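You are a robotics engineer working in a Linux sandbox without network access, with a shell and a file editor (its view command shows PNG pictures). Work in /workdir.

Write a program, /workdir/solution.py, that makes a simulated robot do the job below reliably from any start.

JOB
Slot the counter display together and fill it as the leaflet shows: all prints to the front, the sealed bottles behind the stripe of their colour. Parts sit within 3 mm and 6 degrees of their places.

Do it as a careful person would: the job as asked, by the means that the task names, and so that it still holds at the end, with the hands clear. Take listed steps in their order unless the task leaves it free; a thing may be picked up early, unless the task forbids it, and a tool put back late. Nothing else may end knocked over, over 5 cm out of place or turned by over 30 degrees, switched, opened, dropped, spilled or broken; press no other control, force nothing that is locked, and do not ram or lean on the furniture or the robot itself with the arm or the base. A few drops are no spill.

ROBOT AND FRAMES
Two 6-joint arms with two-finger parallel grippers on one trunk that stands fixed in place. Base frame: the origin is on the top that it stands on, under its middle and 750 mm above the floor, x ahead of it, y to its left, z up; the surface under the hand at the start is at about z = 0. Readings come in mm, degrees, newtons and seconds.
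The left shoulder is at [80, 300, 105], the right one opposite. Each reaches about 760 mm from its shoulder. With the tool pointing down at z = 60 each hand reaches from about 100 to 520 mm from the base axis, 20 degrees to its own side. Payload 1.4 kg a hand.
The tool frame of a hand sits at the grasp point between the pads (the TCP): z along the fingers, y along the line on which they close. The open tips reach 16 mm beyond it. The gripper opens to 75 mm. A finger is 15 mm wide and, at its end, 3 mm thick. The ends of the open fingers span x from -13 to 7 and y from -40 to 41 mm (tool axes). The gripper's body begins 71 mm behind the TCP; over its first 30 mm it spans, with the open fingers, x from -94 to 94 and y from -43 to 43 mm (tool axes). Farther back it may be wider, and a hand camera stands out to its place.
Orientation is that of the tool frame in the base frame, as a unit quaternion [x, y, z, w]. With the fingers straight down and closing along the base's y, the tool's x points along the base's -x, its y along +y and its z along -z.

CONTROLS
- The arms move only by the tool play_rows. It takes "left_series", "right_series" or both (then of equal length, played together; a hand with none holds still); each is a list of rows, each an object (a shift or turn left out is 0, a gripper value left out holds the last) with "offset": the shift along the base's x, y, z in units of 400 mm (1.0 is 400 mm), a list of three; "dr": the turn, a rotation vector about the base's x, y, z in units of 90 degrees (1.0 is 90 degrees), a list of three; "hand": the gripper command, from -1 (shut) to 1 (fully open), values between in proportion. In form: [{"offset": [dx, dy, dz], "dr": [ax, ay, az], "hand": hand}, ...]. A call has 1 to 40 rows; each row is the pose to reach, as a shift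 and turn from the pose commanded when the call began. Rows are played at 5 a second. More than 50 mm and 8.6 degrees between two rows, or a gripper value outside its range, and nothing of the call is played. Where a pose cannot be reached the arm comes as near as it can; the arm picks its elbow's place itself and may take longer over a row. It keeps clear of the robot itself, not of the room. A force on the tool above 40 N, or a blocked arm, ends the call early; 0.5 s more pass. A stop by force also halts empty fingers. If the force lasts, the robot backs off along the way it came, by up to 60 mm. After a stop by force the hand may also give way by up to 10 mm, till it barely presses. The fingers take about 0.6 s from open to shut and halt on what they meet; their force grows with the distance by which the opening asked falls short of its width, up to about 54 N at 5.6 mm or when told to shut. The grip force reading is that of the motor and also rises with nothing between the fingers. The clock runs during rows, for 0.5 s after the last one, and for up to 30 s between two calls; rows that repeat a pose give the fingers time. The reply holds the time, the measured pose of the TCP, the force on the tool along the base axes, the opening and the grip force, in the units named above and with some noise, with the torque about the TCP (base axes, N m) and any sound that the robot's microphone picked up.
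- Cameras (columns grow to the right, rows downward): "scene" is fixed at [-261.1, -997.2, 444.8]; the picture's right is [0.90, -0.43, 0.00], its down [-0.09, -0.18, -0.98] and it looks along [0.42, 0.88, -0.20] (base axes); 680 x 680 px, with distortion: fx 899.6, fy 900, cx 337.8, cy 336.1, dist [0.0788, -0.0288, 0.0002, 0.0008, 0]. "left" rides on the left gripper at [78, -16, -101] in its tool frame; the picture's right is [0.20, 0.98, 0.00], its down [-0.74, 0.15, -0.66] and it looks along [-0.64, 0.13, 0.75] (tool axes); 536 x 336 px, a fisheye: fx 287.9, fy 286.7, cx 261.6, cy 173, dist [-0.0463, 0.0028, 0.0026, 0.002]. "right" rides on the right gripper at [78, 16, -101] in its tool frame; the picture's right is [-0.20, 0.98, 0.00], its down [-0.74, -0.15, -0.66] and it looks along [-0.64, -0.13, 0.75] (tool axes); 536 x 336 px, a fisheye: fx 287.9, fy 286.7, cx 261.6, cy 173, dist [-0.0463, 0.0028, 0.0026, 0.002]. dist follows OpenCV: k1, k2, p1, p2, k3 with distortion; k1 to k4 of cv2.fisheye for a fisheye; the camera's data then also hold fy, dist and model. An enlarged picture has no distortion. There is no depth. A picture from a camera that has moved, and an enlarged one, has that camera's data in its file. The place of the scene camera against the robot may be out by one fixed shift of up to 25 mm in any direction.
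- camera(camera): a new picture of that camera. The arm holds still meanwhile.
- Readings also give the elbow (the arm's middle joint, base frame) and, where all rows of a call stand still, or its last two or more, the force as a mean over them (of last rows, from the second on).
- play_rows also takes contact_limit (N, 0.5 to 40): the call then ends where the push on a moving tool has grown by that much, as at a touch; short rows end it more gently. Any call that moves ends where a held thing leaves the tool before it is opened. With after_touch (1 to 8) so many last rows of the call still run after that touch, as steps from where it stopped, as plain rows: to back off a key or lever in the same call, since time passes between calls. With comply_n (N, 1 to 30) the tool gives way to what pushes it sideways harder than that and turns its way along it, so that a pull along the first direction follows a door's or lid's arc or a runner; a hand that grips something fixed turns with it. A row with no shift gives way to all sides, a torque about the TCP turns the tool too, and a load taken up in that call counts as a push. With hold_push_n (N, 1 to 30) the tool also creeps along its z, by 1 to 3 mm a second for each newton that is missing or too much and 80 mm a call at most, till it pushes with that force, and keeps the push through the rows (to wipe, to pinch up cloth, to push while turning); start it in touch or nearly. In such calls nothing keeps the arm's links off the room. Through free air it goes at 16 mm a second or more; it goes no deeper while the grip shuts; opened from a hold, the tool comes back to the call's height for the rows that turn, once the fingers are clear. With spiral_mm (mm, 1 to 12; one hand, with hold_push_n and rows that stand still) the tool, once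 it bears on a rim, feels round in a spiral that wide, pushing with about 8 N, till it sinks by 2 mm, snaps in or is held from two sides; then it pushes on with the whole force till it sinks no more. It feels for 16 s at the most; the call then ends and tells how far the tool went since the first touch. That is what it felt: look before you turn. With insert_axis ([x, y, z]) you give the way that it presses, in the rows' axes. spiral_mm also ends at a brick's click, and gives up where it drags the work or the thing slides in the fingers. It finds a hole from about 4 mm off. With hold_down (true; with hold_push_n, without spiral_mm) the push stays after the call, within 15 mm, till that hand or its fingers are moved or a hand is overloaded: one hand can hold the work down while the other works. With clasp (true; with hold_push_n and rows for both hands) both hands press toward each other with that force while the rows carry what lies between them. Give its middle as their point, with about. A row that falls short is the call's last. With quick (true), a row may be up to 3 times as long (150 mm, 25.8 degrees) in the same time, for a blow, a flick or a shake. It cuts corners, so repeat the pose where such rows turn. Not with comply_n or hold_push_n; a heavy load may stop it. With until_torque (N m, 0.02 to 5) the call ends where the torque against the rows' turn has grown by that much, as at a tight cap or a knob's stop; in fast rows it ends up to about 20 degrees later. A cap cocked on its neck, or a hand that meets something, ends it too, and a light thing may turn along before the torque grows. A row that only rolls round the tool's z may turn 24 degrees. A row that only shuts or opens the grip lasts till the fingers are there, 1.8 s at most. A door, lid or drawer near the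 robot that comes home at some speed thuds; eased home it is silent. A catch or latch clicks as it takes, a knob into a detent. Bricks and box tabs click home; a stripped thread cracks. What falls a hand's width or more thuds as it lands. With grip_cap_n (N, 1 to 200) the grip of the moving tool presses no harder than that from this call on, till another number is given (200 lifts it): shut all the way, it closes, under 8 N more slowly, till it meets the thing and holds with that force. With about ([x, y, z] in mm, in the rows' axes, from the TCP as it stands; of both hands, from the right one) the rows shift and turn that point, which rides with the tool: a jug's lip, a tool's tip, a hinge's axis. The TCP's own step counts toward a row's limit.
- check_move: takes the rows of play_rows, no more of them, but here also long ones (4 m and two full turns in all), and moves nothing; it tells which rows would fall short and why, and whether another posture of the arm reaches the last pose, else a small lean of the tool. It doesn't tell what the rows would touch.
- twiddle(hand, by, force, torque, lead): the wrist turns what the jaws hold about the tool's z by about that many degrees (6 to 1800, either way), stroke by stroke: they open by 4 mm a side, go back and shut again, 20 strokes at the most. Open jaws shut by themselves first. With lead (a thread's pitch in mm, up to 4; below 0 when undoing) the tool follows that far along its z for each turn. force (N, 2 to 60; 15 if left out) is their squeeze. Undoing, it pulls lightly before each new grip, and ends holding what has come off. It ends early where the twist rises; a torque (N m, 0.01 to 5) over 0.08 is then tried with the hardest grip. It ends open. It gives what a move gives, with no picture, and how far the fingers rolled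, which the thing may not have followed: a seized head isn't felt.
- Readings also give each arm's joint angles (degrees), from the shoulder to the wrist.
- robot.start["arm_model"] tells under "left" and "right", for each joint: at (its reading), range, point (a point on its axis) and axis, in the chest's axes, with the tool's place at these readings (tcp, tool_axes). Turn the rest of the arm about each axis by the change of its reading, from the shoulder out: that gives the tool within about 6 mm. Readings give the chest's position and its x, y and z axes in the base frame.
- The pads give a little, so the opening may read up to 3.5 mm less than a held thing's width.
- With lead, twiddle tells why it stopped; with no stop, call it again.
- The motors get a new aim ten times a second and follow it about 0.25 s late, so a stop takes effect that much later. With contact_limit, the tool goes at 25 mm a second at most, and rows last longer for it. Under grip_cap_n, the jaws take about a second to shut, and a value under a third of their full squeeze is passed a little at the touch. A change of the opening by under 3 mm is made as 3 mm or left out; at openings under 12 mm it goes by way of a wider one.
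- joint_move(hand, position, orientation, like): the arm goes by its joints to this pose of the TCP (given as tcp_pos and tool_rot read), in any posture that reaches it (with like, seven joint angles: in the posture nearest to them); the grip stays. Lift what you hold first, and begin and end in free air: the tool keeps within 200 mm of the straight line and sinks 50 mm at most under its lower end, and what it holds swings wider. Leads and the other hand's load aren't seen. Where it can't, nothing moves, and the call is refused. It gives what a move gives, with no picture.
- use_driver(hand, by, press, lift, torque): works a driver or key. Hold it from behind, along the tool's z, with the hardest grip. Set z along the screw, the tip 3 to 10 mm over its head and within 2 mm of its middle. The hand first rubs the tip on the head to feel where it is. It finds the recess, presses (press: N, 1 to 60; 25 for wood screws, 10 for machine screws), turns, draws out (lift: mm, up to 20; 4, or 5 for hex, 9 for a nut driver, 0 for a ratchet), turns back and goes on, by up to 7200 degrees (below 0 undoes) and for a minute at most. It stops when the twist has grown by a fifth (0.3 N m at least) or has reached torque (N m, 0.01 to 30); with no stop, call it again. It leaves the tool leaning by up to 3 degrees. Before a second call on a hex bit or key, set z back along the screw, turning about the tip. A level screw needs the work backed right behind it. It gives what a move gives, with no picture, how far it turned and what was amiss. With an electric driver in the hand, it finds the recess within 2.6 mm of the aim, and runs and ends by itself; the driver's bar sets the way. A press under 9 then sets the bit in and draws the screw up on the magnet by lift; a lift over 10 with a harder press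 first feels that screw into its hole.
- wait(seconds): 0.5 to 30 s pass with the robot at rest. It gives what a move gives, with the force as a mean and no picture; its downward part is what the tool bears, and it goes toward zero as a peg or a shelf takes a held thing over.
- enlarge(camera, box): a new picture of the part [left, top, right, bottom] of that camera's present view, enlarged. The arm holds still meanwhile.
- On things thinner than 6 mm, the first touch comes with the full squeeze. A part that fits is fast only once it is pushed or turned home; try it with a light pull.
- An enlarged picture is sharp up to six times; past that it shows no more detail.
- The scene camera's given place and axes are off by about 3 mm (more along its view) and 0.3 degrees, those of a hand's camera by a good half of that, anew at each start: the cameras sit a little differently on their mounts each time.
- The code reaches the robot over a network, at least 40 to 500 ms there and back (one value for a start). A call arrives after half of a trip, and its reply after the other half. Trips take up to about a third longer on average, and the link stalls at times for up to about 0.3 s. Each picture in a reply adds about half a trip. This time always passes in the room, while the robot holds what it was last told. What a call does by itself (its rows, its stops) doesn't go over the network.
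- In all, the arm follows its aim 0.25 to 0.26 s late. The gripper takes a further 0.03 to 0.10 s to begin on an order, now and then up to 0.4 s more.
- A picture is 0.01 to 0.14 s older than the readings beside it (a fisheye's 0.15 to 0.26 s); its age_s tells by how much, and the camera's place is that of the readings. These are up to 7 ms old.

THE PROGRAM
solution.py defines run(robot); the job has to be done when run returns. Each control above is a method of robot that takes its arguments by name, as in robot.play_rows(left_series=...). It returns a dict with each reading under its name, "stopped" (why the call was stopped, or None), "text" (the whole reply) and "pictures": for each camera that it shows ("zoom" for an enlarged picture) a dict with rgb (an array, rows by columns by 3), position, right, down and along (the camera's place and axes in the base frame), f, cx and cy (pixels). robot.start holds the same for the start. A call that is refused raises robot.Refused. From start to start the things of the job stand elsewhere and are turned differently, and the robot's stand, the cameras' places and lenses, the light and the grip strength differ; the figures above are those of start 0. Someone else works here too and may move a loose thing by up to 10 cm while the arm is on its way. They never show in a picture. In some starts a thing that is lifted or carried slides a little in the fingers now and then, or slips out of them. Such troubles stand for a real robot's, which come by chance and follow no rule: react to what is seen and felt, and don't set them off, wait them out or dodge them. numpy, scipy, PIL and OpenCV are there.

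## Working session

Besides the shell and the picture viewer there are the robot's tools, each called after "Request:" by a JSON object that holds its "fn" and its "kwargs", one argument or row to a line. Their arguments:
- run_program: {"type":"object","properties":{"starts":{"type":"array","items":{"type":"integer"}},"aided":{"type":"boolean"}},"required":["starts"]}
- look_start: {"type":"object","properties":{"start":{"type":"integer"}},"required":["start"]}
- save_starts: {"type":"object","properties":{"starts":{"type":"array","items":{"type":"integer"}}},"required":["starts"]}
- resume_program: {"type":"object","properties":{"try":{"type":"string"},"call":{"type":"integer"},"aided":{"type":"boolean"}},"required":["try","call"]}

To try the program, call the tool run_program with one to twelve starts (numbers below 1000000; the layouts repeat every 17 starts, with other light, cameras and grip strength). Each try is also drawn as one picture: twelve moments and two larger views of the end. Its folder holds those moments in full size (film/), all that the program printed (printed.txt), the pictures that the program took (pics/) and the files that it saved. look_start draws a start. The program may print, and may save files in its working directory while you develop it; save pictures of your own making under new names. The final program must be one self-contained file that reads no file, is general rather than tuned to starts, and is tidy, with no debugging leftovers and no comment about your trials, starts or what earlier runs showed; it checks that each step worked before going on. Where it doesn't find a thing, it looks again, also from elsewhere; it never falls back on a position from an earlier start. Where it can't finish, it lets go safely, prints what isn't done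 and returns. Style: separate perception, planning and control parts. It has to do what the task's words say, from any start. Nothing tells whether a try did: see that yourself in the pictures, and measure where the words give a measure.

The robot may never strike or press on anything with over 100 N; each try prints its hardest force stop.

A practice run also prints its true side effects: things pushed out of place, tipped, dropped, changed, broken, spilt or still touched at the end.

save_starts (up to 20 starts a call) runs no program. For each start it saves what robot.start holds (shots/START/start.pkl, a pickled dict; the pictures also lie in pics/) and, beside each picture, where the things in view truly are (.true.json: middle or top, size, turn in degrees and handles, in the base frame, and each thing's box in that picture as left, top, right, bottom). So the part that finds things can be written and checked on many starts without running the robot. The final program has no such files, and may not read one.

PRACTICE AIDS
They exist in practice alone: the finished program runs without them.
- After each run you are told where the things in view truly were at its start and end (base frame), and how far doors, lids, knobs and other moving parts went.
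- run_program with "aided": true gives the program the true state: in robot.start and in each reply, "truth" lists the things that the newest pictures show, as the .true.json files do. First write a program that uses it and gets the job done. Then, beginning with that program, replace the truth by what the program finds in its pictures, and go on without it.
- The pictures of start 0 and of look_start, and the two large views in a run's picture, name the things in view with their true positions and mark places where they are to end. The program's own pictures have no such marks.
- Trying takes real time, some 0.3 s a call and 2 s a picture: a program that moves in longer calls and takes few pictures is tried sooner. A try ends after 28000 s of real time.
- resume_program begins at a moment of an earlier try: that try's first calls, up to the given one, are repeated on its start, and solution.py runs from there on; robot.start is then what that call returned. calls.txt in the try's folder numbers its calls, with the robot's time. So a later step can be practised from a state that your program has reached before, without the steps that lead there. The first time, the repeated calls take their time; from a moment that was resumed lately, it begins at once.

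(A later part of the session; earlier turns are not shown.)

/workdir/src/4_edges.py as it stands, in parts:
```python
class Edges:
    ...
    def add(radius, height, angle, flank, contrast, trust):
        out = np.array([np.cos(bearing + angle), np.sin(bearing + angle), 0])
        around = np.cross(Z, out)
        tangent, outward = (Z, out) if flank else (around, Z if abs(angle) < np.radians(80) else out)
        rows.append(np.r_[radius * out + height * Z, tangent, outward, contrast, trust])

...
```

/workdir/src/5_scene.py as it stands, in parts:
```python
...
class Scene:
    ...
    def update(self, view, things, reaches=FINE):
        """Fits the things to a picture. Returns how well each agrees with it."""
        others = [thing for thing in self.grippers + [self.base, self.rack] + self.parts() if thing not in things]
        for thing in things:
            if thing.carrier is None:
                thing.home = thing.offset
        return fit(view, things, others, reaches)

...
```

```bash
cd /workdir; head -c 1500 runs/021_start5/truth.txt; echo; grep STEP runs/021_start5/trace.txt; tail -1 runs/021_start5/truth.txt; ls runs/021_start5; cat runs/021_start5/printed.txt
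```

```text
1 pt 234,40,24 y-90.0 t2; sd 266,40,33 y-90.0 t3; sd 300,40,33 y-90.0 t3; ld 335,40,33 y-90.0 t0; sfb 369,40,34 y-90.0 t0; ssb 403,40,51 y-90.0 t0; ssb 437,40,51 y-90.0 t0; tsb 474,40,101 y-90.0 t2; sls 409,480,64 y3.0 t0; sms 277,473,64 y53.0 t0; srs 448,326,60 y-154.0 t0; sls 281,407,64 y153.0 t0; sms 413,414,64 y-157.0 t0; srs 343,477,64 y-107.0 t0; dc 395,-248,112 y40.0 t0; bsb 395,-248,113 yNone tNone
2 pt 234,40,24 y-90.0 t2; sd 266,40,33 y-90.0 t3; sd 300,40,33 y-90.0 t3; ld 335,40,33 y-90.0 t0; sfb 369,40,34 y-90.0 t0; ssb 403,40,51 y-90.0 t0; ssb 437,40,51 y-90.0 t0; tsb 474,40,101 y-90.0 t2; sls 409,480,64 y3.0 t0; sms 277,473,64 y53.0 t0; srs 448,326,60 y-154.0 t0; sls 281,407,64 y153.0 t0; sms 413,414,64 y-157.0 t0; srs 343,477,64 y-107.0 t0; dc 395,-248,112 y40.0 t0; bsb 395,-248,113 yNone tNone
3 pt 234,40,24 y-90.0 t2; sd 266,40,33 y-90.0 t3; sd 300,40,33 y-90.0 t3; ld 335,40,33 y-90.0 t0; sfb 369,40,34 y-90.0 t0; ssb 403,40,51 y-90.0 t0; ssb 437,40,51 y-90.0 t0; tsb 474,40,101 y-90.0 t2; sls 409,480,64 y3.0 t0; sms 277,473,64 y53.0 t0; srs 448,326,60 y-154.0 t0; sls 281,407,64 y153.0 t0; sms 413,414,64 y-157.0 t0; srs 343,477,64 y-107.0 t0; dc 395,-248,112 y40.0 t0; bsb 395,-248,113 yNone tNone
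4 pt 234,40,24 y-90.0 t2; sd 266,40,33 y-90.0 t3; sd 300,40,33 y-90.0 t3; ld 335,40,33 y-90.0 t0; sfb 369,40,34 y-90.0 t0; ssb 403,40,51 y-90.0 t0; ssb 437,40,51 y-90.0 t0; tsb 474,40,101 y-90.0 t2; sls 409,480,64 y3.0 t0; sms 277,473,64 y53.0 t0; srs 448,326,60 y-154.0
STEP 0 find the base and the rack call 0 t 0.0
STEP 1 take up the sign call 13 t 32.3
STEP 2 fit the left side board call 31 t 67.5
STEP 3 fit the right side board call 55 t 102.5
STEP 4 fit the long divider call 79 t 138.9
STEP 5 fit the left short divider call 111 t 184.4
STEP 6 fit the right short divider call 150 t 237.7
STEP 7 fit the front board call 183 t 286.2
STEP 8 fill the back right cell call 212 t 328.7
STEP 9 fill the back middle cell call 248 t 386.9
STEP 10 fill the back left cell call 276 t 427.8
STEP 11 fill the front right cell call 303 t 468.8
STEP 12 fill the front middle cell call 329 t 511.2
STEP 13 fill the front left cell call 357 t 555.8
STEP 14 fit the sign call 382 t 596.4
STEP 15 fit the price ticket call 430 t 680.3
STEP 15 fit the price ticket call 484 t 777.4
STEP 15 fit the price ticket call 496 t 796.0
510 pt 220,240,28 y-90.0 t7; sd 294,217,37 y0.0 t1; sd 294,263,37 y-1.0 t1; ld 294,241,37 y-90.0 t2; sfb 247,241,38 y-90.0 t0; ssb 293,309,55 y0.0 t0; ssb 293,172,55 y0.0 t0; tsb 339,241,105 y-90.0 t0; sls 270,285,80 y-1.0 t0; sms 273,242,80 y-1.0 t0; srs 317,195,80 y-179.0 t0; sls 317,284,80 y179.0 t0; sms 317,240,80 y-179.0 t0; srs 270,194,80 y-174.0 t0; db 283,240,26 y-90.0 t0; wsb 472,-277,113 yNone tNone
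calls.txt
ck0.pkl
ck1.pkl
ck10.pkl
ck11.pkl
ck12.pkl
ck13.pkl
ck14.pkl
ck2.pkl
ck3.pkl
ck4.pkl
ck5.pkl
ck6.pkl
ck7.pkl
ck8.pkl
ck9.pkl
film
film.png
log.pkl
pics
printed.txt
solution.py
trace.txt
truth.txt
Could not fit the price ticket: the fingers missed it.
Not done: fit the price ticket
```

```bash
cd /workdir; python3 - <<'E'
import pickle
L=pickle.load(open('runs/021_start5/log.pkl','rb'))
r=L[0][3]
print(r.keys())
import json
print(json.dumps(r['truth'],default=str)[:3000])
E
```

```text
dict_keys(['stopped', 'text', 'time_s', 'left_tcp_pos', 'left_tool_rot', 'left_contact_force', 'left_ft_torque', 'left_opening', 'left_grasp_force', 'left_joint angles', 'left_elbow', 'right_tcp_pos', 'right_tool_rot', 'right_contact_force', 'right_ft_torque', 'right_opening', 'right_grasp_force', 'right_joint angles', 'right_elbow', 'chest position', 'chest axes', 'truth', 'pictures', 'arm_model'])
[{"name": "price ticket", "centre": [234.0, 40.0, 24.0], "size": [50.0, 2.0, 32.0], "yaw": -90.0, "tilt": 2, "foot_top_z": [8.0, 40.0]}, {"name": "short divider", "centre": [266.0, 40.0, 33.0], "size": [86.0, 3.0, 50.0], "yaw": -90.0, "tilt": 3, "foot_top_z": [8.0, 58.0]}, {"name": "short divider", "centre": [300.0, 40.0, 33.0], "size": [86.0, 3.0, 50.0], "yaw": -90.0, "tilt": 3, "foot_top_z": [8.0, 58.0]}, {"name": "long divider", "centre": [335.0, 40.0, 33.0], "size": [131.0, 3.0, 50.0], "yaw": -90.0, "tilt": 0, "foot_top_z": [8.0, 58.0]}, {"name": "striped front board", "centre": [369.0, 40.0, 34.0], "size": [129.0, 4.0, 52.0], "yaw": -90.0, "tilt": 0, "foot_top_z": [8.0, 60.0]}, {"name": "sloped side board", "centre": [403.0, 40.0, 51.0], "size": [84.0, 4.0, 85.0], "yaw": -90.0, "tilt": 0, "foot_top_z": [8.0, 93.0]}, {"name": "sloped side board", "centre": [437.0, 40.0, 51.0], "size":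 [84.0, 4.0, 85.0], "yaw": -90.0, "tilt": 0, "foot_top_z": [8.0, 93.0]}, {"name": "tall sign board", "centre": [474.0, 40.0, 101.0], "size": [129.0, 4.0, 185.0], "yaw": -90.0, "tilt": 2, "foot_top_z": [8.0, 193.0]}, {"name": "sealed lemon spray", "centre": [409.0, 480.0, 64.0], "size": [39.0, 39.0, 120.0], "yaw": 3.0, "tilt": 0, "foot_top_z": [4.0, 125.0]}, {"name": "sealed mint spray", "centre": [277.0, 473.0, 64.0], "size": [39.0, 39.0, 120.0], "yaw": 53.0, "tilt": 0, "foot_top_z": [4.0, 125.0]}, {"name": "sealed rose spray", "centre": [448.0, 326.0, 60.0], "size": [39.0, 39.0, 120.0], "yaw": -154.0, "tilt": 0, "foot_top_z": [0.0, 121.0]}, {"name": "sealed lemon spray", "centre": [281.0, 407.0, 64.0], "size": [39.0, 39.0, 120.0], "yaw": 153.0, "tilt": 0, "foot_top_z": [4.0, 125.0]}, {"name": "sealed mint spray", "centre": [413.0, 414.0, 64.0], "size": [39.0, 39.0, 120.0], "yaw": -157.0, "tilt": 0, "foot_top_z": [4.0, 125.0]}, {"name": "sealed rose spray", "centre": [343.0, 477.0, 64.0], "size": [39.0, 39.0, 120.0], "yaw": -107.0, "tilt": 0, "foot_top_z": [4.0, 125.0]}, {"name": "dust cap", "centre": [395.0, -248.0, 112.0], "size": [20.0, 20.0, 28.0], "yaw": 40.0, "tilt": 0, "foot_top_z": [98.0, 126.0]}, {"name": "black spray button", "centre": [395.0, -248.0, 113.0], "handles": [[395.0, -248.0, 122.0]], "moves": "slides", "axis": [0.0, 0.0, -1.0], "now": -0.0, "shut_open": [0.0, 6.0]}]
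```

```bash
cd /workdir; cat > dev/ev.py <<'E'
# truth changes per call: ev.py RUN first last [filter]
import sys,pickle,glob,numpy as np
r=sys.argv[1]; a,b=int(sys.argv[2]),int(sys.argv[3]); flt=sys.argv[4] if len(sys.argv)>4 else ''
L=pickle.load(open(glob.glob('/workdir/runs/'+r)[-1]+'/log.pkl','rb'))
ab=lambda n:''.join(w[0] for w in n.split())
S=[]
for name,n,kw,rep in L:
    if name=='fit' or 'truth' not in rep: continue
    out=[]; used=set()
    for t in rep['truth']:
        if 'centre' not in t or t.get('yaw') is None: continue
        c=np.array(t['centre']); cand=[(np.linalg.norm(s['c']-c),i) for i,s in enumerate(S) if s['name']==t['name'] and i not in used]
        same=sum(u['name']==t['name'] for u in rep['truth'])
        have=sum(s['name']==t['name'] for s in S)
        if not cand or (have<same and min(cand)[0]>5):
            S.append(dict(name=t['name'],c=c,y=t['yaw'],t=t['tilt'])); used.add(len(S)-1); continue
        # exact matches of other entries come first
        others=[np.array(u['centre']) for u in rep['truth'] if u['name']==t['name'] and u is not t]
        cand=[(d+(1000 if d>3 and any(np.linalg.norm(S[i]['c']-o)<3 for o in others) else 0),i) for d,i in cand]
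        d,i=min(cand); s=S[i]; used.add(i)
        if np.any(s['c']!=c) or s['y']!=t['yaw'] or s['t']!=t['tilt']:
            if flt in t['name']: out.append('%s%d %s y%g t%g'%(ab(t['name']),i,','.join('%g'%v for v in c),t['yaw'],t['tilt']))
            s.update(c=c,y=t['yaw'],t=t['tilt'])
    if a<=n<=b and out: print(n,name[:4],'open',rep.get('left_opening'),'|','; '.join(out))
E
python3 dev/ev.py 021_start5 303 510
```

```text
312 play open 20.6 | srs13 342,477,89 y-107 t0
313 play open 18.5 | srs13 248,205,192 y-179 t14
314 came open None | dc14 395,-248,112 y40 t0
315 play open 18.5 | srs13 264,197,160 y180 t5
317 play open 18.5 | srs13 269,193,146 y-179 t1
319 play open 18.5 | srs13 270,194,128 y-179 t0
320 play open 18.5 | srs13 268,194,130 y-179 t1
322 play open 18.5 | srs13 268,194,117 y-180 t1
324 play open 18.5 | srs13 269,194,81 y-180 t1
326 play open 18.5 | sfb4 247,241,38 y-90 t1; srs13 268,195,83 y-179 t1
327 play open 30.4 | sfb4 247,241,38 y-90 t0; srs13 269,195,80 y-179 t0
338 play open 18.5 | sms9 276,474,65 y53 t1
339 play open 18.5 | sms9 275,473,87 y53 t1
340 play open 18.5 | sms9 247,246,192 y0 t14
342 play open 18.5 | sms9 264,242,161 y0 t5
344 play open 18.5 | sms9 268,240,146 y1 t0
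346 play open 18.5 | sms9 269,239,129 y0 t1
347 play open 18.5 | sms9 268,240,129 y0 t0
348 play open 18.5 | sms9 268,241,129 y0 t1
349 enla open None | sms9 268,240,130 y0 t1
350 play open 18.5 | sms9 269,240,117 y0 t1
352 play open 18.5 | sms9 269,240,80 y0 t1
354 play open 18.5 | sfb4 247,240,38 y-90 t1; sms9 268,241,83 y0 t1
355 play open 30.4 | sfb4 247,241,38 y-90 t0; sms9 269,241,80 y0 t0
357 came open None | dc14 472,-277,112 y-70 t0
365 play open 20.6 | sls8 409,482,65 y3 t2
366 play open 20.6 | sls8 409,482,89 y3 t2
367 play open 20.6 | sls8 245,286,193 y-1 t13
368 came open None | dc14 395,-248,112 y40 t0
369 play open 20.6 | sls8 263,286,161 y-1 t4
371 play open 20.6 | sls8 268,284,147 y0 t1
373 play open 20.6 | sls8 268,284,130 y0 t1
375 play open 20.6 | sfb4 247,241,38 y-90 t1; sls8 268,284,117 y-1 t1
377 play open 20.6 | sfb4 247,240,38 y-90 t0; sls8 268,284,80 y-1 t1
379 play open 20.6 | sfb4 247,240,38 y-90 t1; sls8 268,284,84 y-1 t1
380 play open 32.5 | sls8 269,284,80 y-1 t0
385 play open 3.1 | tsb7 356,237,171 y-89 t1
387 play open 3.1 | tsb7 352,237,153 y-90 t2
388 play open 3.1 | tsb7 353,239,164 y-90 t1
389 play open 3.1 | tsb7 354,240,165 y-90 t0
391 play open 3.1 | tsb7 340,247,165 y-90 t6
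392 play open 3.1 | tsb7 342,247,159 y-90 t7
393 play open 3.1 | tsb7 343,248,160 y-90 t6
395 play open 3.1 | tsb7 341,248,151 y-90 t6
396 play open 3.1 | sfb4 247,240,38 y-90 t0; tsb7 337,247,153 y-90 t6
397 play open 3.1 | tsb7 340,251,157 y-90 t5
399 play open 3.1 | tsb7 339,249,157 y-90 t6
400 play open 3.1 | tsb7 339,250,158 y-90 t6
401 play open 3.1 | tsb7 338,249,154 y-90 t6
403 play open 3.1 | tsb7 339,249,154 y-90 t6
404 play open 3.1 | tsb7 339,250,151 y-90 t6
405 play open 3.1 | tsb7 339,247,156 y-90 t6
407 play open 3.1 | tsb7 339,249,156 y-90 t6
408 play open 3.1 | tsb7 340,249,152 y-90 t6
409 play open 3.1 | tsb7 339,247,155 y-90 t6
411 play open 3.1 | tsb7 340,249,156 y-90 t6
412 play open 3.1 | tsb7 338,246,152 y-90 t7
413 play open 3.1 | tsb7 338,248,155 y-90 t6
415 play open 3.1 | tsb7 339,249,139 y-90 t6
417 play open 3.1 | tsb7 339,248,139 y-90 t6
418 play open 3.1 | tsb7 339,249,145 y-90 t6
419 play open 3.1 | tsb7 339,250,145 y-90 t6
421 play open 3.1 | tsb7 340,242,128 y-90 t1
423 play open 3.1 | tsb7 340,241,105 y-90 t1
425 play open 3.1 | tsb7 339,241,105 y-90 t1
426 play open 3.1 | tsb7 340,240,105 y-90 t1
437 play open 1.0 | pt0 233,40,24 y-90 t0
438 play open 1.0 | pt0 234,40,51 y-90 t0
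439 play open 1.0 | pt0 218,242,57 y-91 t5
441 play open 1.0 | pt0 217,240,49 y-90 t6
442 enla open None | pt0 217,240,48 y-90 t6
443 play open 1.0 | pt0 221,240,40 y-90 t6
444 play open 1.0 | pt0 222,241,39 y-90 t6
445 play open 1.0 | pt0 221,240,39 y-90 t6
447 play open 1.0 | pt0 221,240,28 y-90 t6
452 play open 12.9 | pt0 220,240,28 y-90 t10
457 play open 12.9 | pt0 223,240,28 y-90 t3
458 play open 12.9 | pt0 223,240,28 y-90 t6
462 play open 12.9 | pt0 221,240,28 y-90 t3
463 play open 12.9 | pt0 221,240,28 y-90 t6
464 play open 12.9 | pt0 220,240,28 y-90 t7
467 play open 12.9 | pt0 223,240,28 y-90 t3
468 play open 12.9 | pt0 224,240,28 y-90 t8
469 play open 12.9 | pt0 224,240,28 y-90 t10; tsb7 338,240,105 y-90 t0
472 play open 12.9 | pt0 221,240,28 y-90 t1
473 play open 12.9 | pt0 221,240,28 y-90 t5
474 play open 12.9 | pt0 220,240,28 y-90 t7
477 play open 12.9 | pt0 223,240,28 y-90 t4
478 play open 12.9 | pt0 223,240,28 y-90 t5
479 play open 12.9 | pt0 224,240,28 y-90 t6
482 play open 12.9 | pt0 221,240,28 y-90 t2
483 play open 12.9 | pt0 221,240,28 y-90 t3
484 play open 12.9 | pt0 221,240,28 y-90 t5
488 play open 23.4 | ld3 292,240,37 y-90 t1; sms9 271,241,81 y0 t2; srs13 271,195,81 y-179 t2
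489 play open 23.4 | sms9 272,241,81 y-1 t2; srs13 272,195,81 y-180 t2
491 play open 23.1 | sd1 293,217,37 y0 t0; sd2 293,262,37 y0 t0; ld3 293,240,37 y-90 t0; sfb4 248,241,38 y-90 t1; sls8 270,284,80 y-1 t0; sms9 271,242,80 y-1 t1; sls11 314,284,80 y179 t0; sms12 314,240,80 y-180 t0; srs13 271,196,81 y180 t2
492 play open 23.4 | pt0 221,240,28 y-90 t6; sms9 272,242,80 y-1 t1
493 play open 23.4 | sd2 293,263,37 y0 t0; sfb4 248,241,38 y-90 t2
494 play open 0.0 | sd1 294,217,37 y0 t1; sd2 294,262,37 y0 t1; ld3 294,239,37 y-90 t3; tsb7 339,240,105 y-90 t0; sms9 276,241,81 y-1 t5; srs10 317,195,80 y-179 t0; sls11 317,284,80 y179 t0; sms12 317,240,80 y-179 t0; srs13 275,195,82 y-176 t6
495 play open 11.5 | sd1 294,217,37 y0 t0; sd2 294,262,37 y0 t0; sfb4 248,240,38 y-90 t2; sms9 274,241,81 y-1 t3; srs13 270,194,81 y-175 t1
496 play open 11.9 | sd2 294,262,37 y-1 t0; ld3 294,239,37 y-90 t2; sfb4 247,240,38 y-90 t0; sms9 272,242,80 y-1 t0; srs13 269,194,80 y-175 t0
500 play open 23.8 | sd2 294,263,37 y-1 t0; sfb4 248,241,38 y-90 t2; sms9 274,242,81 y-1 t2; srs13 272,194,81 y-175 t3
501 play open 23.8 | ld3 294,240,37 y-90 t2; sms9 275,242,81 y0 t2
503 play open 23.8 | pt0 220,240,28 y-90 t7; ld3 294,240,37 y-90 t3; tsb7 339,241,105 y-90 t0; sms9 274,242,80 y-1 t1; srs13 271,194,81 y-174 t2
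504 play open 23.8 | ld3 295,240,37 y-90 t3
506 play open 0.0 | sd2 294,263,37 y0 t1; ld3 295,240,37 y-90 t4; sfb4 247,241,38 y-90 t0; sms9 277,242,81 y-1 t4; srs13 274,193,81 y-174 t4
507 play open 11.5 | sd2 294,263,37 y0 t0; ld3 295,240,37 y-90 t3; sfb4 248,241,38 y-90 t2; sms9 276,242,81 y-1 t3; srs13 270,194,80 y-174 t0
508 play open 11.9 | sd1 294,217,37 y0 t1; sd2 294,263,37 y-1 t1; ld3 294,241,37 y-90 t2; sfb4 247,241,38 y-90 t0; sls8 270,285,80 y-1 t0; sms9 273,242,80 y-1 t0
```

```bash
cd /workdir; sed -n '/STEP 15/,$p' runs/021_start5/trace.txt | cut -c1-190 | sed -n '20,75p'; for s in 3 9 0; do echo == $s; python3 dev/ev.py 021_start$s 380 900 ticket | tail -22; grep -E "LEAN" -B1 runs/021_start$s/trace.txt | cut -c1-30 | tr '\n' ' '; done
```

```text
  move 445 l [220. 238.  59.] miss [ 0.3 -0.4  0.2 -0.1 -0.  -0.2] dq [-0.   0.  -0.1  0.  -0.1 -0.2] sag [-0.1  0.  -0.4  0.2 -0.1 -0.1]
  fit 446 base [293.8 238.4   0.5   0.    0.    0.2] base 0.60 lsb 0.00 rsb 0.00 ld 0.00 lsd 0.58 rsd 0.00 fb 0.86 sign 0.00 pt 0.11
  best_of 446 pt 1 0.67 [-0.5 -0.4 -1.1 -0.1 -0.9  0.1]
    at [-0.4  0.5 10.3 -0.4  0.4 11.2] rot [ 4.5 -1.  -0.2] hand [ 1.1 -0.9 36.   1.6 -0.   0.1] F [ 0.9 -1.2  0.9]
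  move 447 l [219. 237.  49.] miss [ 0.  -0.3  2.2  0.1  0.  -0.5] dq [ 0.1 -0.1 -0.4  0.6  0.  -0.3] sag [-0.1  0.  -0.4  0.2 -0.1 -0.1]
  fit 448 base [294.  238.4   0.2   0.    0.1   0.1] base 0.49 lsb 0.00 rsb 0.00 ld 0.00 lsd 0.55 rsd 0.00 fb 0.91 sign 0.00 pt 0.36
  best_of 448 pt 1 0.42 [-0.4  0.1 -0.   0.2  0.6 -0. ]
    at [-0.4 -0.2  0.4 -0.4 -0.4  0.4] rot [ 4.6  0.1 -0.3] hand [ 1.  -0.9 36.1  1.5 -0.   0.1] F [0.4 1.6 3.7]
  GATE pt 8 calls 6
  move 449 l [219. 237.  48.] miss [-0.5  0.   5.1  0.1 -0.1 -0.2] dq [ 0.3 -0.5 -0.9  1.4  0.2  0.1] sag [-0.1  0.  -0.4  0.2 -0.1 -0.1]
  fit 450 base [293.9 238.5  -0.2  -0.    0.2   0.2] base 0.51 lsb 0.00 rsb 0.00 ld 0.00 lsd 0.56 rsd 0.00 fb 0.92 sign 0.00 pt 0.37
  best_of 450 pt 1 0.40 [-0.1  0.   0.1  0.1  0.1  0. ]
    at [-0.5 -0.1  0.4 -0.5 -0.4  0.2] rot [ 4.6  0.2 -0.3] hand [ 1.  -0.9 36.1  1.5 -0.1  0.1] F [-1.6 -1.   5.6]
  move 451 l [219. 237.  48.] miss [-0.3  0.3  1.4  0.1 -0.  -0.4] dq [ 0.1 -0.2 -0.2  0.4  0.1 -0.2] sag [-0.1  0.  -0.4  0.2 -0.1 -0.1]
  move 453 l [219. 238.  78.] miss [-1.3  0.8  0.1  0.2  0.2 -0. ] dq [ 0.  -0.1  0.   0.3  0.   0.1] sag [-0.1  0.  -0.4  0.2 -0.1 -0.1]
  fit 454 base [293.7 238.6   0.2   0.2   0.4   0.3] base 0.79 lsb 0.65 rsb 0.00 ld 0.17 lsd 0.37 rsd 0.00 fb 0.84 sign 0.59 mb 0.20 rb 0.00 lb 0.24 rb 0.00 mb 0.13 lb 0.17
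  best_of 454 pt 2 0.66 [-0.2 -0.2 -0.2  5.5 -0.1 -0. ]
  fit 455 base [294.2 238.    1.    0.   -0.1   0.1] base 0.65 lsb 0.42 rsb 0.00 ld 0.16 lsd 0.65 rsd 0.00 fb 0.86 sign 0.00 mb 0.00 rb 0.00 lb 0.00 rb 0.00 mb 0.00 lb 0.15
  LEAN 7.5
  move 456 l [218. 237.  58.] miss [-0.7 -1.1  0.9 -0.4  0.1 -0.3] dq [ 0.2 -0.3 -0.1  0.2 -0.3 -0.1] sag [-0.1  0.  -0.4  0.2 -0.1 -0.1]
  move 457 l [226. 237.  58.] miss [ 0.3 -0.7  0.7 -0.1 -0.  -0.2] dq [ 0.1 -0.1 -0.1  0.  -0.1 -0.1] sag [-0.1  0.  -0.4  0.2 -0.1 -0.1]
  move 458 l [227. 238.  56.] miss [-0.7  0.  -0.6  0.1  0.1  0. ] dq [ 0.1  0.1  0.1  0.1 -0.1 -0. ] sag [-0.2  0.1 -0.3  0.2 -0.  -0. ]
  move 459 l [218. 238.  87.] miss [-0.5  0.2 -0.2 -0.   0.5 -0.2] dq [-0.3  0.3 -0.2  0.3 -0.4 -0.4] sag [-0.2  0.1 -0.3  0.2 -0.  -0. ]
  fit 460 base [294.8 238.6   1.1   0.   -0.2   0.3] base 0.48 lsb 0.41 rsb 0.00 ld 0.18 lsd 0.57 rsd 0.00 fb 0.86 sign 0.00 mb 0.00 rb 0.00 lb 0.00 rb 0.00 mb 0.14 lb 0.16
  LEAN -7.5
  move 461 l [221. 239.  55.] miss [-0.4  0.5  0.5 -0.   0.2  0. ] dq [-0.2 -0.1 -0.1  0.3 -0.2 -0.1] sag [-0.2  0.1 -0.3  0.2 -0.  -0. ]
  move 462 l [213. 238.  54.] miss [-0.8  0.4 -0.1 -0.2  0.2  0. ] dq [-0.2 -0.2  0.1  0.1 -0.3 -0.2] sag [-0.2  0.1 -0.3  0.2 -0.  -0. ]
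  move 463 l [212. 237.  54.] miss [-0.1 -0.9 -0.4 -0.1  0.3 -0.1] dq [-0.1  0.2 -0.1 -0.  -0.3 -0. ] sag [-0.   0.2 -0.4  0.1  0.2  0.1]
  move 464 l [222. 238.  84.] miss [ 0.2  0.3  0.4  0.2 -0.  -0. ] dq [ 0.1  0.1 -0.1  0.1  0.2  0. ] sag [-0.   0.2 -0.4  0.1  0.2  0.1]
  fit 465 base [294.4 238.6   0.5   0.    0.1   0.4] base 0.52 lsb 0.43 rsb 0.00 ld 0.20 lsd 0.66 rsd 0.00 fb 0.88 sign 0.00 mb 0.00 rb 0.00 lb 0.00 rb 0.00 mb 0.03 lb 0.14
  LEAN 6.5
  move 466 l [219. 238.  57.] miss [-0.3 -0.4 -0.  -0.1 -0.1 -0. ] dq [ 0.2 -0.2  0.1 -0.   0.   0.1] sag [-0.   0.2 -0.4  0.1  0.2  0.1]
  move 467 l [226. 238.  57.] miss [-0.1 -0.3  0.5  0.2 -0.2 -0.1] dq [ 0.4 -0.1 -0.   0.1  0.3  0.3] sag [-0.   0.2 -0.4  0.1  0.2  0.1]
  move 468 l [228. 238.  56.] miss [-0.2 -0.3 -0.5  0.3  0.2  0.1] dq [ 0.2  0.4 -0.1  0.   0.2  0.3] sag [-0.3  0.3 -0.3  0.1 -0.  -0.1]
  move 469 l [219. 238.  86.] miss [-0.2  0.2 -0.8  0.1  0.5 -0.1] dq [-0.3  0.4 -0.1  0.1 -0.4 -0.4] sag [-0.3  0.3 -0.3  0.1 -0.  -0.1]
  fit 470 base [294.8 238.5   0.9   0.   -0.    0.4] base 0.48 lsb 0.44 rsb 0.00 ld 0.02 lsd 0.58 rsd 0.00 fb 0.84 sign 0.00 mb 0.00 rb 0.00 lb 0.00 rb 0.00 mb 0.02 lb 0.13
  LEAN -11.0
  move 471 l [222. 239.  54.] miss [0.2 0.6 0.  0.  0.1 0.3] dq [-0.3  0.1 -0.1  0.1 -0.1  0. ] sag [-0.3  0.3 -0.3  0.1 -0.  -0.1]
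  move 472 l [214. 238.  53.] miss [-0.5 -0.1 -0.7  0.2  0.4  0.3] dq [-0.   0.5 -0.1  0.1 -0.1  0.1] sag [-0.3  0.3 -0.3  0.1 -0.  -0.1]
  move 473 l [213. 238.  53.] miss [-0.   0.2 -0.7  0.2  0.3 -0.1] dq [-0.1  0.3 -0.   0.  -0.1 -0.2] sag [-0.3 -0.  -0.3  0.   0.  -0.2]
  move 474 l [222. 239.  84.] miss [ 0.2  0.5 -0.   0.2 -0.1  0. ] dq [-0.1 -0.   0.  -0.   0.2 -0. ] sag [-0.3 -0.  -0.3  0.   0.  -0.2]
  fit 475 base [294.1 238.3   0.4  -0.    0.1   0.3] base 0.50 lsb 0.37 rsb 0.00 ld 0.20 lsd 0.48 rsd 0.00 fb 0.85 sign 0.00 mb 0.00 rb 0.00 lb 0.00 rb 0.00 mb 0.02 lb 0.15
  LEAN 6.5
  move 476 l [219. 238.  57.] miss [ 0.6 -0.2  0.8 -0.  -0.3  0.1] dq [ 0.1 -0.2 -0.1  0.   0.2  0.1] sag [-0.3 -0.  -0.3  0.   0.  -0.2]
  move 477 l [227. 239.  57.] miss [ 0.6  0.6  0.2  0.  -0.2  0.1] dq [-0.2 -0.1  0.1 -0.1  0.1 -0.1] sag [-0.3 -0.  -0.3  0.   0.  -0.2]
  move 478 l [227. 239.  57.] miss [-0.7  0.8  0.1  0.  -0.2  0.1] dq [ 0.1 -0.4  0.3  0.   0.2  0.2] sag [-0.2  0.1 -0.3  0.1 -0.1 -0.1]
  move 479 l [219. 239.  86.] miss [ 0.7  0.7 -0.2  0.   0.4 -0.3] dq [-0.6  0.1 -0.1  0.1 -0.3 -0.9] sag [-0.2  0.1 -0.3  0.1 -0.1 -0.1]
  fit 480 base [294.6 238.4   0.9  -0.   -0.    0.3] base 0.47 lsb 0.44 rsb 0.00 ld 0.39 lsd 0.50 rsd 0.00 fb 0.87 sign 0.00 mb 0.00 rb 0.00 lb 0.00 rb 0.00 mb 0.03 lb 0.19
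  LEAN -8.0
  move 481 l [221. 237.  55.] miss [-0.  -1.   0.6 -0.   0.1 -0.2] dq [ 0.1  0.2 -0.3  0.2 -0.1 -0. ] sag [-0.2  0.1 -0.3  0.1 -0.1 -0.1]
  move 482 l [214. 238.  54.] miss [-0.3 -0.2 -0.3 -0.1  0.3 -0.2] dq [-0.1  0.2 -0.1  0.1 -0.3 -0.2] sag [-0.2  0.1 -0.3  0.1 -0.1 -0.1]
  move 483 l [213. 237.  54.] miss [ 0.7 -0.7 -0.5 -0.1  0.3 -0.2] dq [-0.2  0.4 -0.1 -0.1 -0.3 -0.4] sag [-0.1 -0.  -0.3  0.1  0.1 -0. ]
  move 484 l [222. 238.  85.] miss [ 0.2  0.2  0.5  0.1 -0.1  0.1] dq [ 0.1 -0.1 -0.   0.   0.2  0.2] sag [-0.1 -0.  -0.3  0.1  0.1 -0. ]
  TROUBLE 484 Trouble('it leans')
STEP 15 fit the price ticket call 484 t 777.4
  move 485 l [223. 238. 171.] miss [-0.3  0.3  0.9 -1.3 -3.8  0.1] dq [ 0.2 -0.3 -0.   0.1  0.2  0.1] sag [-0.1 -0.  -0.3  0.1  0.1 -0. ]
== 3
499 play open 0.9 | pt0 233,40,24 y-90 t0
500 play open 0.9 | pt0 234,37,50 y-90 t0
501 play open 0.9 | pt0 217,244,55 y-90 t5
503 play open 0.9 | pt0 217,242,48 y-90 t4
505 play open 0.9 | pt0 220,239,38 y-90 t4
506 play open 0.9 | pt0 220,240,38 y-89 t5
508 play open 0.9 | pt0 221,239,38 y-90 t6
509 play open 0.9 | pt0 220,240,38 y-90 t6
511 play open 0.9 | pt0 220,240,39 y-90 t6
515 play open 0.9 | pt0 221,240,39 y-90 t7
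517 play open 0.9 | pt0 221,240,28 y-90 t7
522 play open 12.9 | pt0 220,240,28 y-90 t10
527 play open 12.9 | pt0 223,240,28 y-90 t0
528 play open 12.9 | pt0 223,240,28 y-90 t2
529 play open 12.9 | pt0 223,240,28 y-90 t4
532 play open 12.9 | pt0 221,240,28 y-90 t6
534 play open 12.9 | pt0 220,240,28 y-90 t7
537 play open 12.9 | pt0 223,240,28 y-90 t2
538 play open 12.9 | pt0 223,240,28 y-90 t3
  fit 525 base [292.9 237.9      LEAN 8.0 --   fit 530 base [293.  238.1      LEAN -6.0 --   fit 535 base [292.5 238.7      LEAN 6.0 --   fit 540 base [292.7 238.1      LEAN -5.5 == 9
515 play open 1.0 | pt0 230,38,24 y-90 t0
516 play open 1.0 | pt0 230,37,52 y-90 t0
517 play open 1.0 | pt0 216,244,54 y-90 t5
519 play open 1.0 | pt0 216,239,48 y-89 t4
521 play open 1.0 | pt0 221,239,41 y-90 t5
523 play open 1.0 | pt0 220,241,40 y-90 t5
525 play open 1.0 | pt0 221,240,28 y-90 t6
529 play open 1.0 | pt0 221,241,29 y-90 t6
530 play open 13.0 | pt0 220,241,28 y-90 t10
535 play open 13.0 | pt0 222,241,28 y-90 t2
536 play open 13.0 | pt0 224,241,28 y-90 t7
537 play open 13.0 | pt0 224,241,28 y-90 t10
540 play open 13.0 | pt0 222,241,28 y-90 t2
541 play open 13.0 | pt0 220,241,28 y-90 t10
545 play open 13.0 | pt0 222,241,28 y-90 t2
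546 play open 13.0 | pt0 223,241,28 y-90 t2
547 play open 13.0 | pt0 223,241,28 y-90 t4
  fit 533 base [293.6 240.       LEAN 6.5 --   fit 538 base [293.5 240.6      LEAN -11.0 --   fit 543 base [293.1 240.5      LEAN 9.0 --   fit 548 base [293.7 240.8      LEAN -5.5 == 0
511 play open 1.0 | pt15 219,241,49 y-90 t5
513 play open 1.0 | pt15 218,238,49 y-91 t7
515 play open 1.0 | pt15 216,239,47 y-90 t6
517 play open 1.0 | pt15 221,239,39 y-90 t5
518 play open 1.0 | pt15 220,240,40 y-90 t5
519 play open 1.0 | pt15 220,239,40 y-90 t5
521 play open 1.0 | pt15 221,239,28 y-90 t6
523 play open 1.0 | pt15 221,240,28 y-90 t6
525 play open 1.0 | pt15 221,240,29 y-90 t6
526 play open 12.9 | pt15 220,240,28 y-90 t10
531 play open 12.9 | pt15 223,240,28 y-90 t1
532 play open 12.9 | pt15 223,240,28 y-90 t4
536 play open 12.9 | pt15 221,240,28 y-90 t5
537 play open 12.9 | pt15 220,240,28 y-90 t10
541 play open 12.9 | pt15 223,240,28 y-90 t1
542 play open 12.9 | pt15 223,240,28 y-90 t4
546 play open 12.9 | pt15 221,240,28 y-90 t5
547 play open 12.9 | pt15 220,240,28 y-90 t8
548 play open 12.9 | pt15 220,240,28 y-90 t10
551 play open 12.9 | pt15 222,240,28 y-90 t4
552 play open 12.9 | pt15 223,240,28 y-90 t3
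553 play open 12.9 | pt15 223,240,28 y-90 t4
  fit 529 base [293.8 238.2      LEAN 7.5 --   fit 534 base [293.9 238.4      LEAN -6.5 --   fit 539 base [293.5 238.4      LEAN 9.0 --   fit 544 base [293.9 238.3      LEAN -6.0 --   fit 549 base [293.6 238.2      LEAN 9.0 --   fit 554 base [293.9 238.5      LEAN -5.5 
```

```bash
cd /workdir; grep -E "STEP|GATE|TROUBLE" runs/021_start2/trace.txt | tr '\n' ';' | cut -c1-2500; echo; python3 dev/ev.py 021_start2 0 560 | cut -c1-200 | grep -E "sls|sms|srs|db" | head -90
```

```text
STEP 0 find the base and the rack call 0 t 0.0;STEP 1 take up the sign call 13 t 35.8;STEP 2 fit the left side board call 32 t 75.1;  GATE lsb 40 calls 12;STEP 3 fit the right side board call 64 t 120.7;  GATE rsb 40 calls 6;STEP 4 fit the long divider call 89 t 159.9;  GATE ld 8 calls 9;STEP 5 fit the left short divider call 122 t 207.3;  GATE lsd 50 calls 6;  GATE lsd 25 calls 12;  GATE lsd 8 calls 4;STEP 6 fit the right short divider call 164 t 265.8;  GATE rsd 50 calls 9;  GATE rsd 25 calls 5;  GATE rsd 8 calls 4;STEP 7 fit the front board call 204 t 325.6;  GATE fb 40 calls 6;STEP 8 fill the back right cell call 233 t 370.6;  GATE rb 72 calls 5;  GATE rb 42 calls 4;STEP 9 fill the back middle cell call 269 t 431.4;  GATE mb 72 calls 8;  GATE mb 42 calls 4;STEP 10 fill the back left cell call 300 t 479.1;  GATE lb 72 calls 5;  GATE lb 42 calls 5;STEP 11 fill the front right cell call 329 t 523.6;  GATE rb 72 calls 7;  GATE rb 42 calls 6;STEP 12 fill the front middle cell call 360 t 577.2;  GATE mb 72 calls 8;  GATE mb 42 calls 4;STEP 13 fill the front left cell call 389 t 625.3;  GATE lb 72 calls 12;  GATE lb 42 calls 4;STEP 14 fit the sign call 422 t 676.5;  GATE sign 47 calls 22;  TROUBLE 682 Trouble('it does not enter its slot');STEP 14 fit the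 sign call 682 t 1089.1;  TROUBLE 946 Trouble('it does not enter its slot');STEP 14 fit the sign call 946 t 1576.9;  GATE sign 47 calls 132;  TROUBLE 1321 Trouble('it does not enter its slot');

251 play open 18.9 | srs13 291,522,64 y-102 t0
252 play open 18.9 | srs13 292,523,89 y-102 t0
253 play open 18.9 | srs13 294,247,194 y-179 t12
255 play open 18.5 | srs13 308,245,159 y-179 t4
256 play open 18.5 | srs13 309,245,160 y-180 t4
258 play open 18.5 | tsb7 471,-65,122 y-91 t2; srs13 312,243,143 y-179 t1
260 play open 18.5 | srs13 313,243,127 y-179 t2
262 play open 18.5 | ld3 293,290,37 y-90 t1; srs13 312,243,114 y-179 t2
264 play open 18.5 | sd1 293,268,37 y0 t0; sd2 293,312,37 y0 t0; ld3 292,290,37 y-90 t2; srs13 312,243,81 y-179 t2
266 play open 18.5 | sd1 292,268,37 y0 t0; ld3 292,290,37 y-90 t3; srs13 311,243,83 y-179 t2
267 play open 30.7 | ld3 292,290,37 y-90 t2; srs13 313,244,80 y-179 t0
279 play open 18.9 | sms9 224,513,64 y58 t1
280 play open 18.9 | sms9 224,513,88 y58 t1
281 play open 18.9 | sms9 294,287,193 y1 t11
283 play open 18.9 | sms9 306,291,159 y0 t3
284 play open 18.9 | sms9 310,291,159 y0 t3
287 play open 18.9 | sms9 309,290,162 y1 t4
289 play open 18.9 | sms9 313,290,148 y0 t1
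291 play open 18.5 | sms9 312,291,133 y0 t1
292 enla open None | sms9 311,291,133 y0 t1
293 play open 18.5 | sms9 312,291,118 y0 t1
295 play open 18.5 | ld3 292,290,37 y-90 t3; sms9 312,290,81 y0 t1
297 play open 18.5 | sd1 292,267,37 y0 t0; sd2 292,312,37 y0 t0; ld3 292,290,37 y-90 t2; sfb4 247,290,38 y-90 t0; sms9 313,288,86 y-1 t1
298 play open 30.7 | sd1 292,268,37 y-1 t0; sms9 314,288,80 y-1 t0
310 play open 18.9 | sls8 356,533,64 y8 t1
311 play open 18.9 | sls8 356,533,89 y8 t1
312 play open 18.5 | sls8 294,332,197 y0 t11
314 play open 18.5 | sls8 308,334,161 y-1 t3
315 play open 18.5 | sls8 308,335,161 y-1 t3
317 play open 18.5 | sls8 311,335,147 y-1 t1
319 play open 18.5 | sls8 310,335,131 y-1 t1
320 play open 18.5 | sls8 311,335,131 y-1 t2
322 play open 18.5 | sls8 309,335,119 y-1 t2
324 play open 18.5 | ld3 291,290,37 y-90 t3; sls8 311,335,81 y-1 t2
326 play open 18.5 | sls8 311,333,85 y-1 t2
327 play open 30.7 | ld3 292,290,37 y-90 t2; sls8 313,333,80 y-1 t0
339 play open 18.5 | srs10 300,457,88 y108 t0
340 play open 18.5 | srs10 245,251,192 y0 t15
342 play open 18.5 | srs10 261,247,159 y0 t5
344 play open 18.5 | srs10 263,247,158 y0 t5
345 play open 18.5 | srs10 263,246,158 y1 t5
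347 play open 18.5 | srs10 267,243,145 y0 t1
349 play open 18.5 | srs10 268,244,127 y1 t0
350 play open 18.5 | srs10 269,244,129 y1 t1
351 play open 18.5 | srs10 270,244,129 y0 t1
353 play open 18.5 | srs10 268,245,115 y1 t0
355 play open 18.5 | srs10 269,245,80 y5 t0
357 play open 18.5 | srs10 269,245,83 y5 t0
358 play open 30.7 | srs10 269,245,80 y5 t0
368 play open 18.9 | sms12 460,425,60 y144 t0
369 play open 18.9 | sms12 457,424,80 y144 t0
370 play open 18.9 | sms12 252,290,194 y-179 t15
372 play open 18.9 | sms12 261,292,158 y180 t3
373 play open 18.9 | sms12 263,291,158 y-180 t4
375 play open 18.9 | sms12 265,290,160 y-180 t4
376 play open 18.9 | sms12 265,290,158 y-180 t4
378 play open 18.9 | sms12 269,290,145 y180 t0
380 play open 18.9 | sms12 270,290,128 y180 t0
382 play open 18.9 | sms12 269,290,115 y180 t0
384 play open 18.9 | ld3 292,290,37 y-90 t1; sms12 270,290,80 y180 t0
386 play open 18.5 | sms12 268,290,81 y180 t0
387 play open 30.7 | sms12 269,290,80 y180 t0
398 play open 18.5 | sls11 234,447,88 y158 t0
399 play open 18.5 | sls11 250,329,189 y179 t13
401 play open 18.5 | sls11 264,335,155 y180 t3
402 play open 18.5 | sls11 264,336,156 y179 t3
404 play open 18.5 | sls11 266,332,156 y179 t3
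405 play open 18.5 | sls11 266,333,156 y179 t3
406 play open 18.5 | sls11 265,333,156 y179 t3
408 play open 18.5 | sls11 264,334,156 y179 t3
409 play open 18.5 | sls11 265,334,157 y179 t3
411 play open 18.5 | sls11 270,335,143 y179 t0
413 play open 18.5 | sls11 270,334,126 y180 t0
415 play open 18.5 | sls11 270,335,113 y180 t0
417 play open 18.5 | ld3 292,290,37 y-90 t0; sls8 314,333,80 y-1 t0; sls11 270,335,80 y180 t1
419 play open 18.5 | sls11 270,335,80 y179 t0
458 play open 2.2 | sd1 292,267,37 y-1 t1; sd2 292,312,38 y0 t2; tsb7 340,296,144 y-90 t8; sls8 313,333,80 y-1 t0
472 play open 2.2 | sd1 292,267,37 y0 t1; tsb7 339,297,135 y-90 t8; sms9 313,288,80 y-1 t0
505 play open 2.2 | sd1 293,267,37 y0 t1; sd2 292,312,39 y1 t2; sfb4 247,290,38 y-90 t2; tsb7 339,291,141 y-89 t4; sls8 313,334,80 y-1 t0
```

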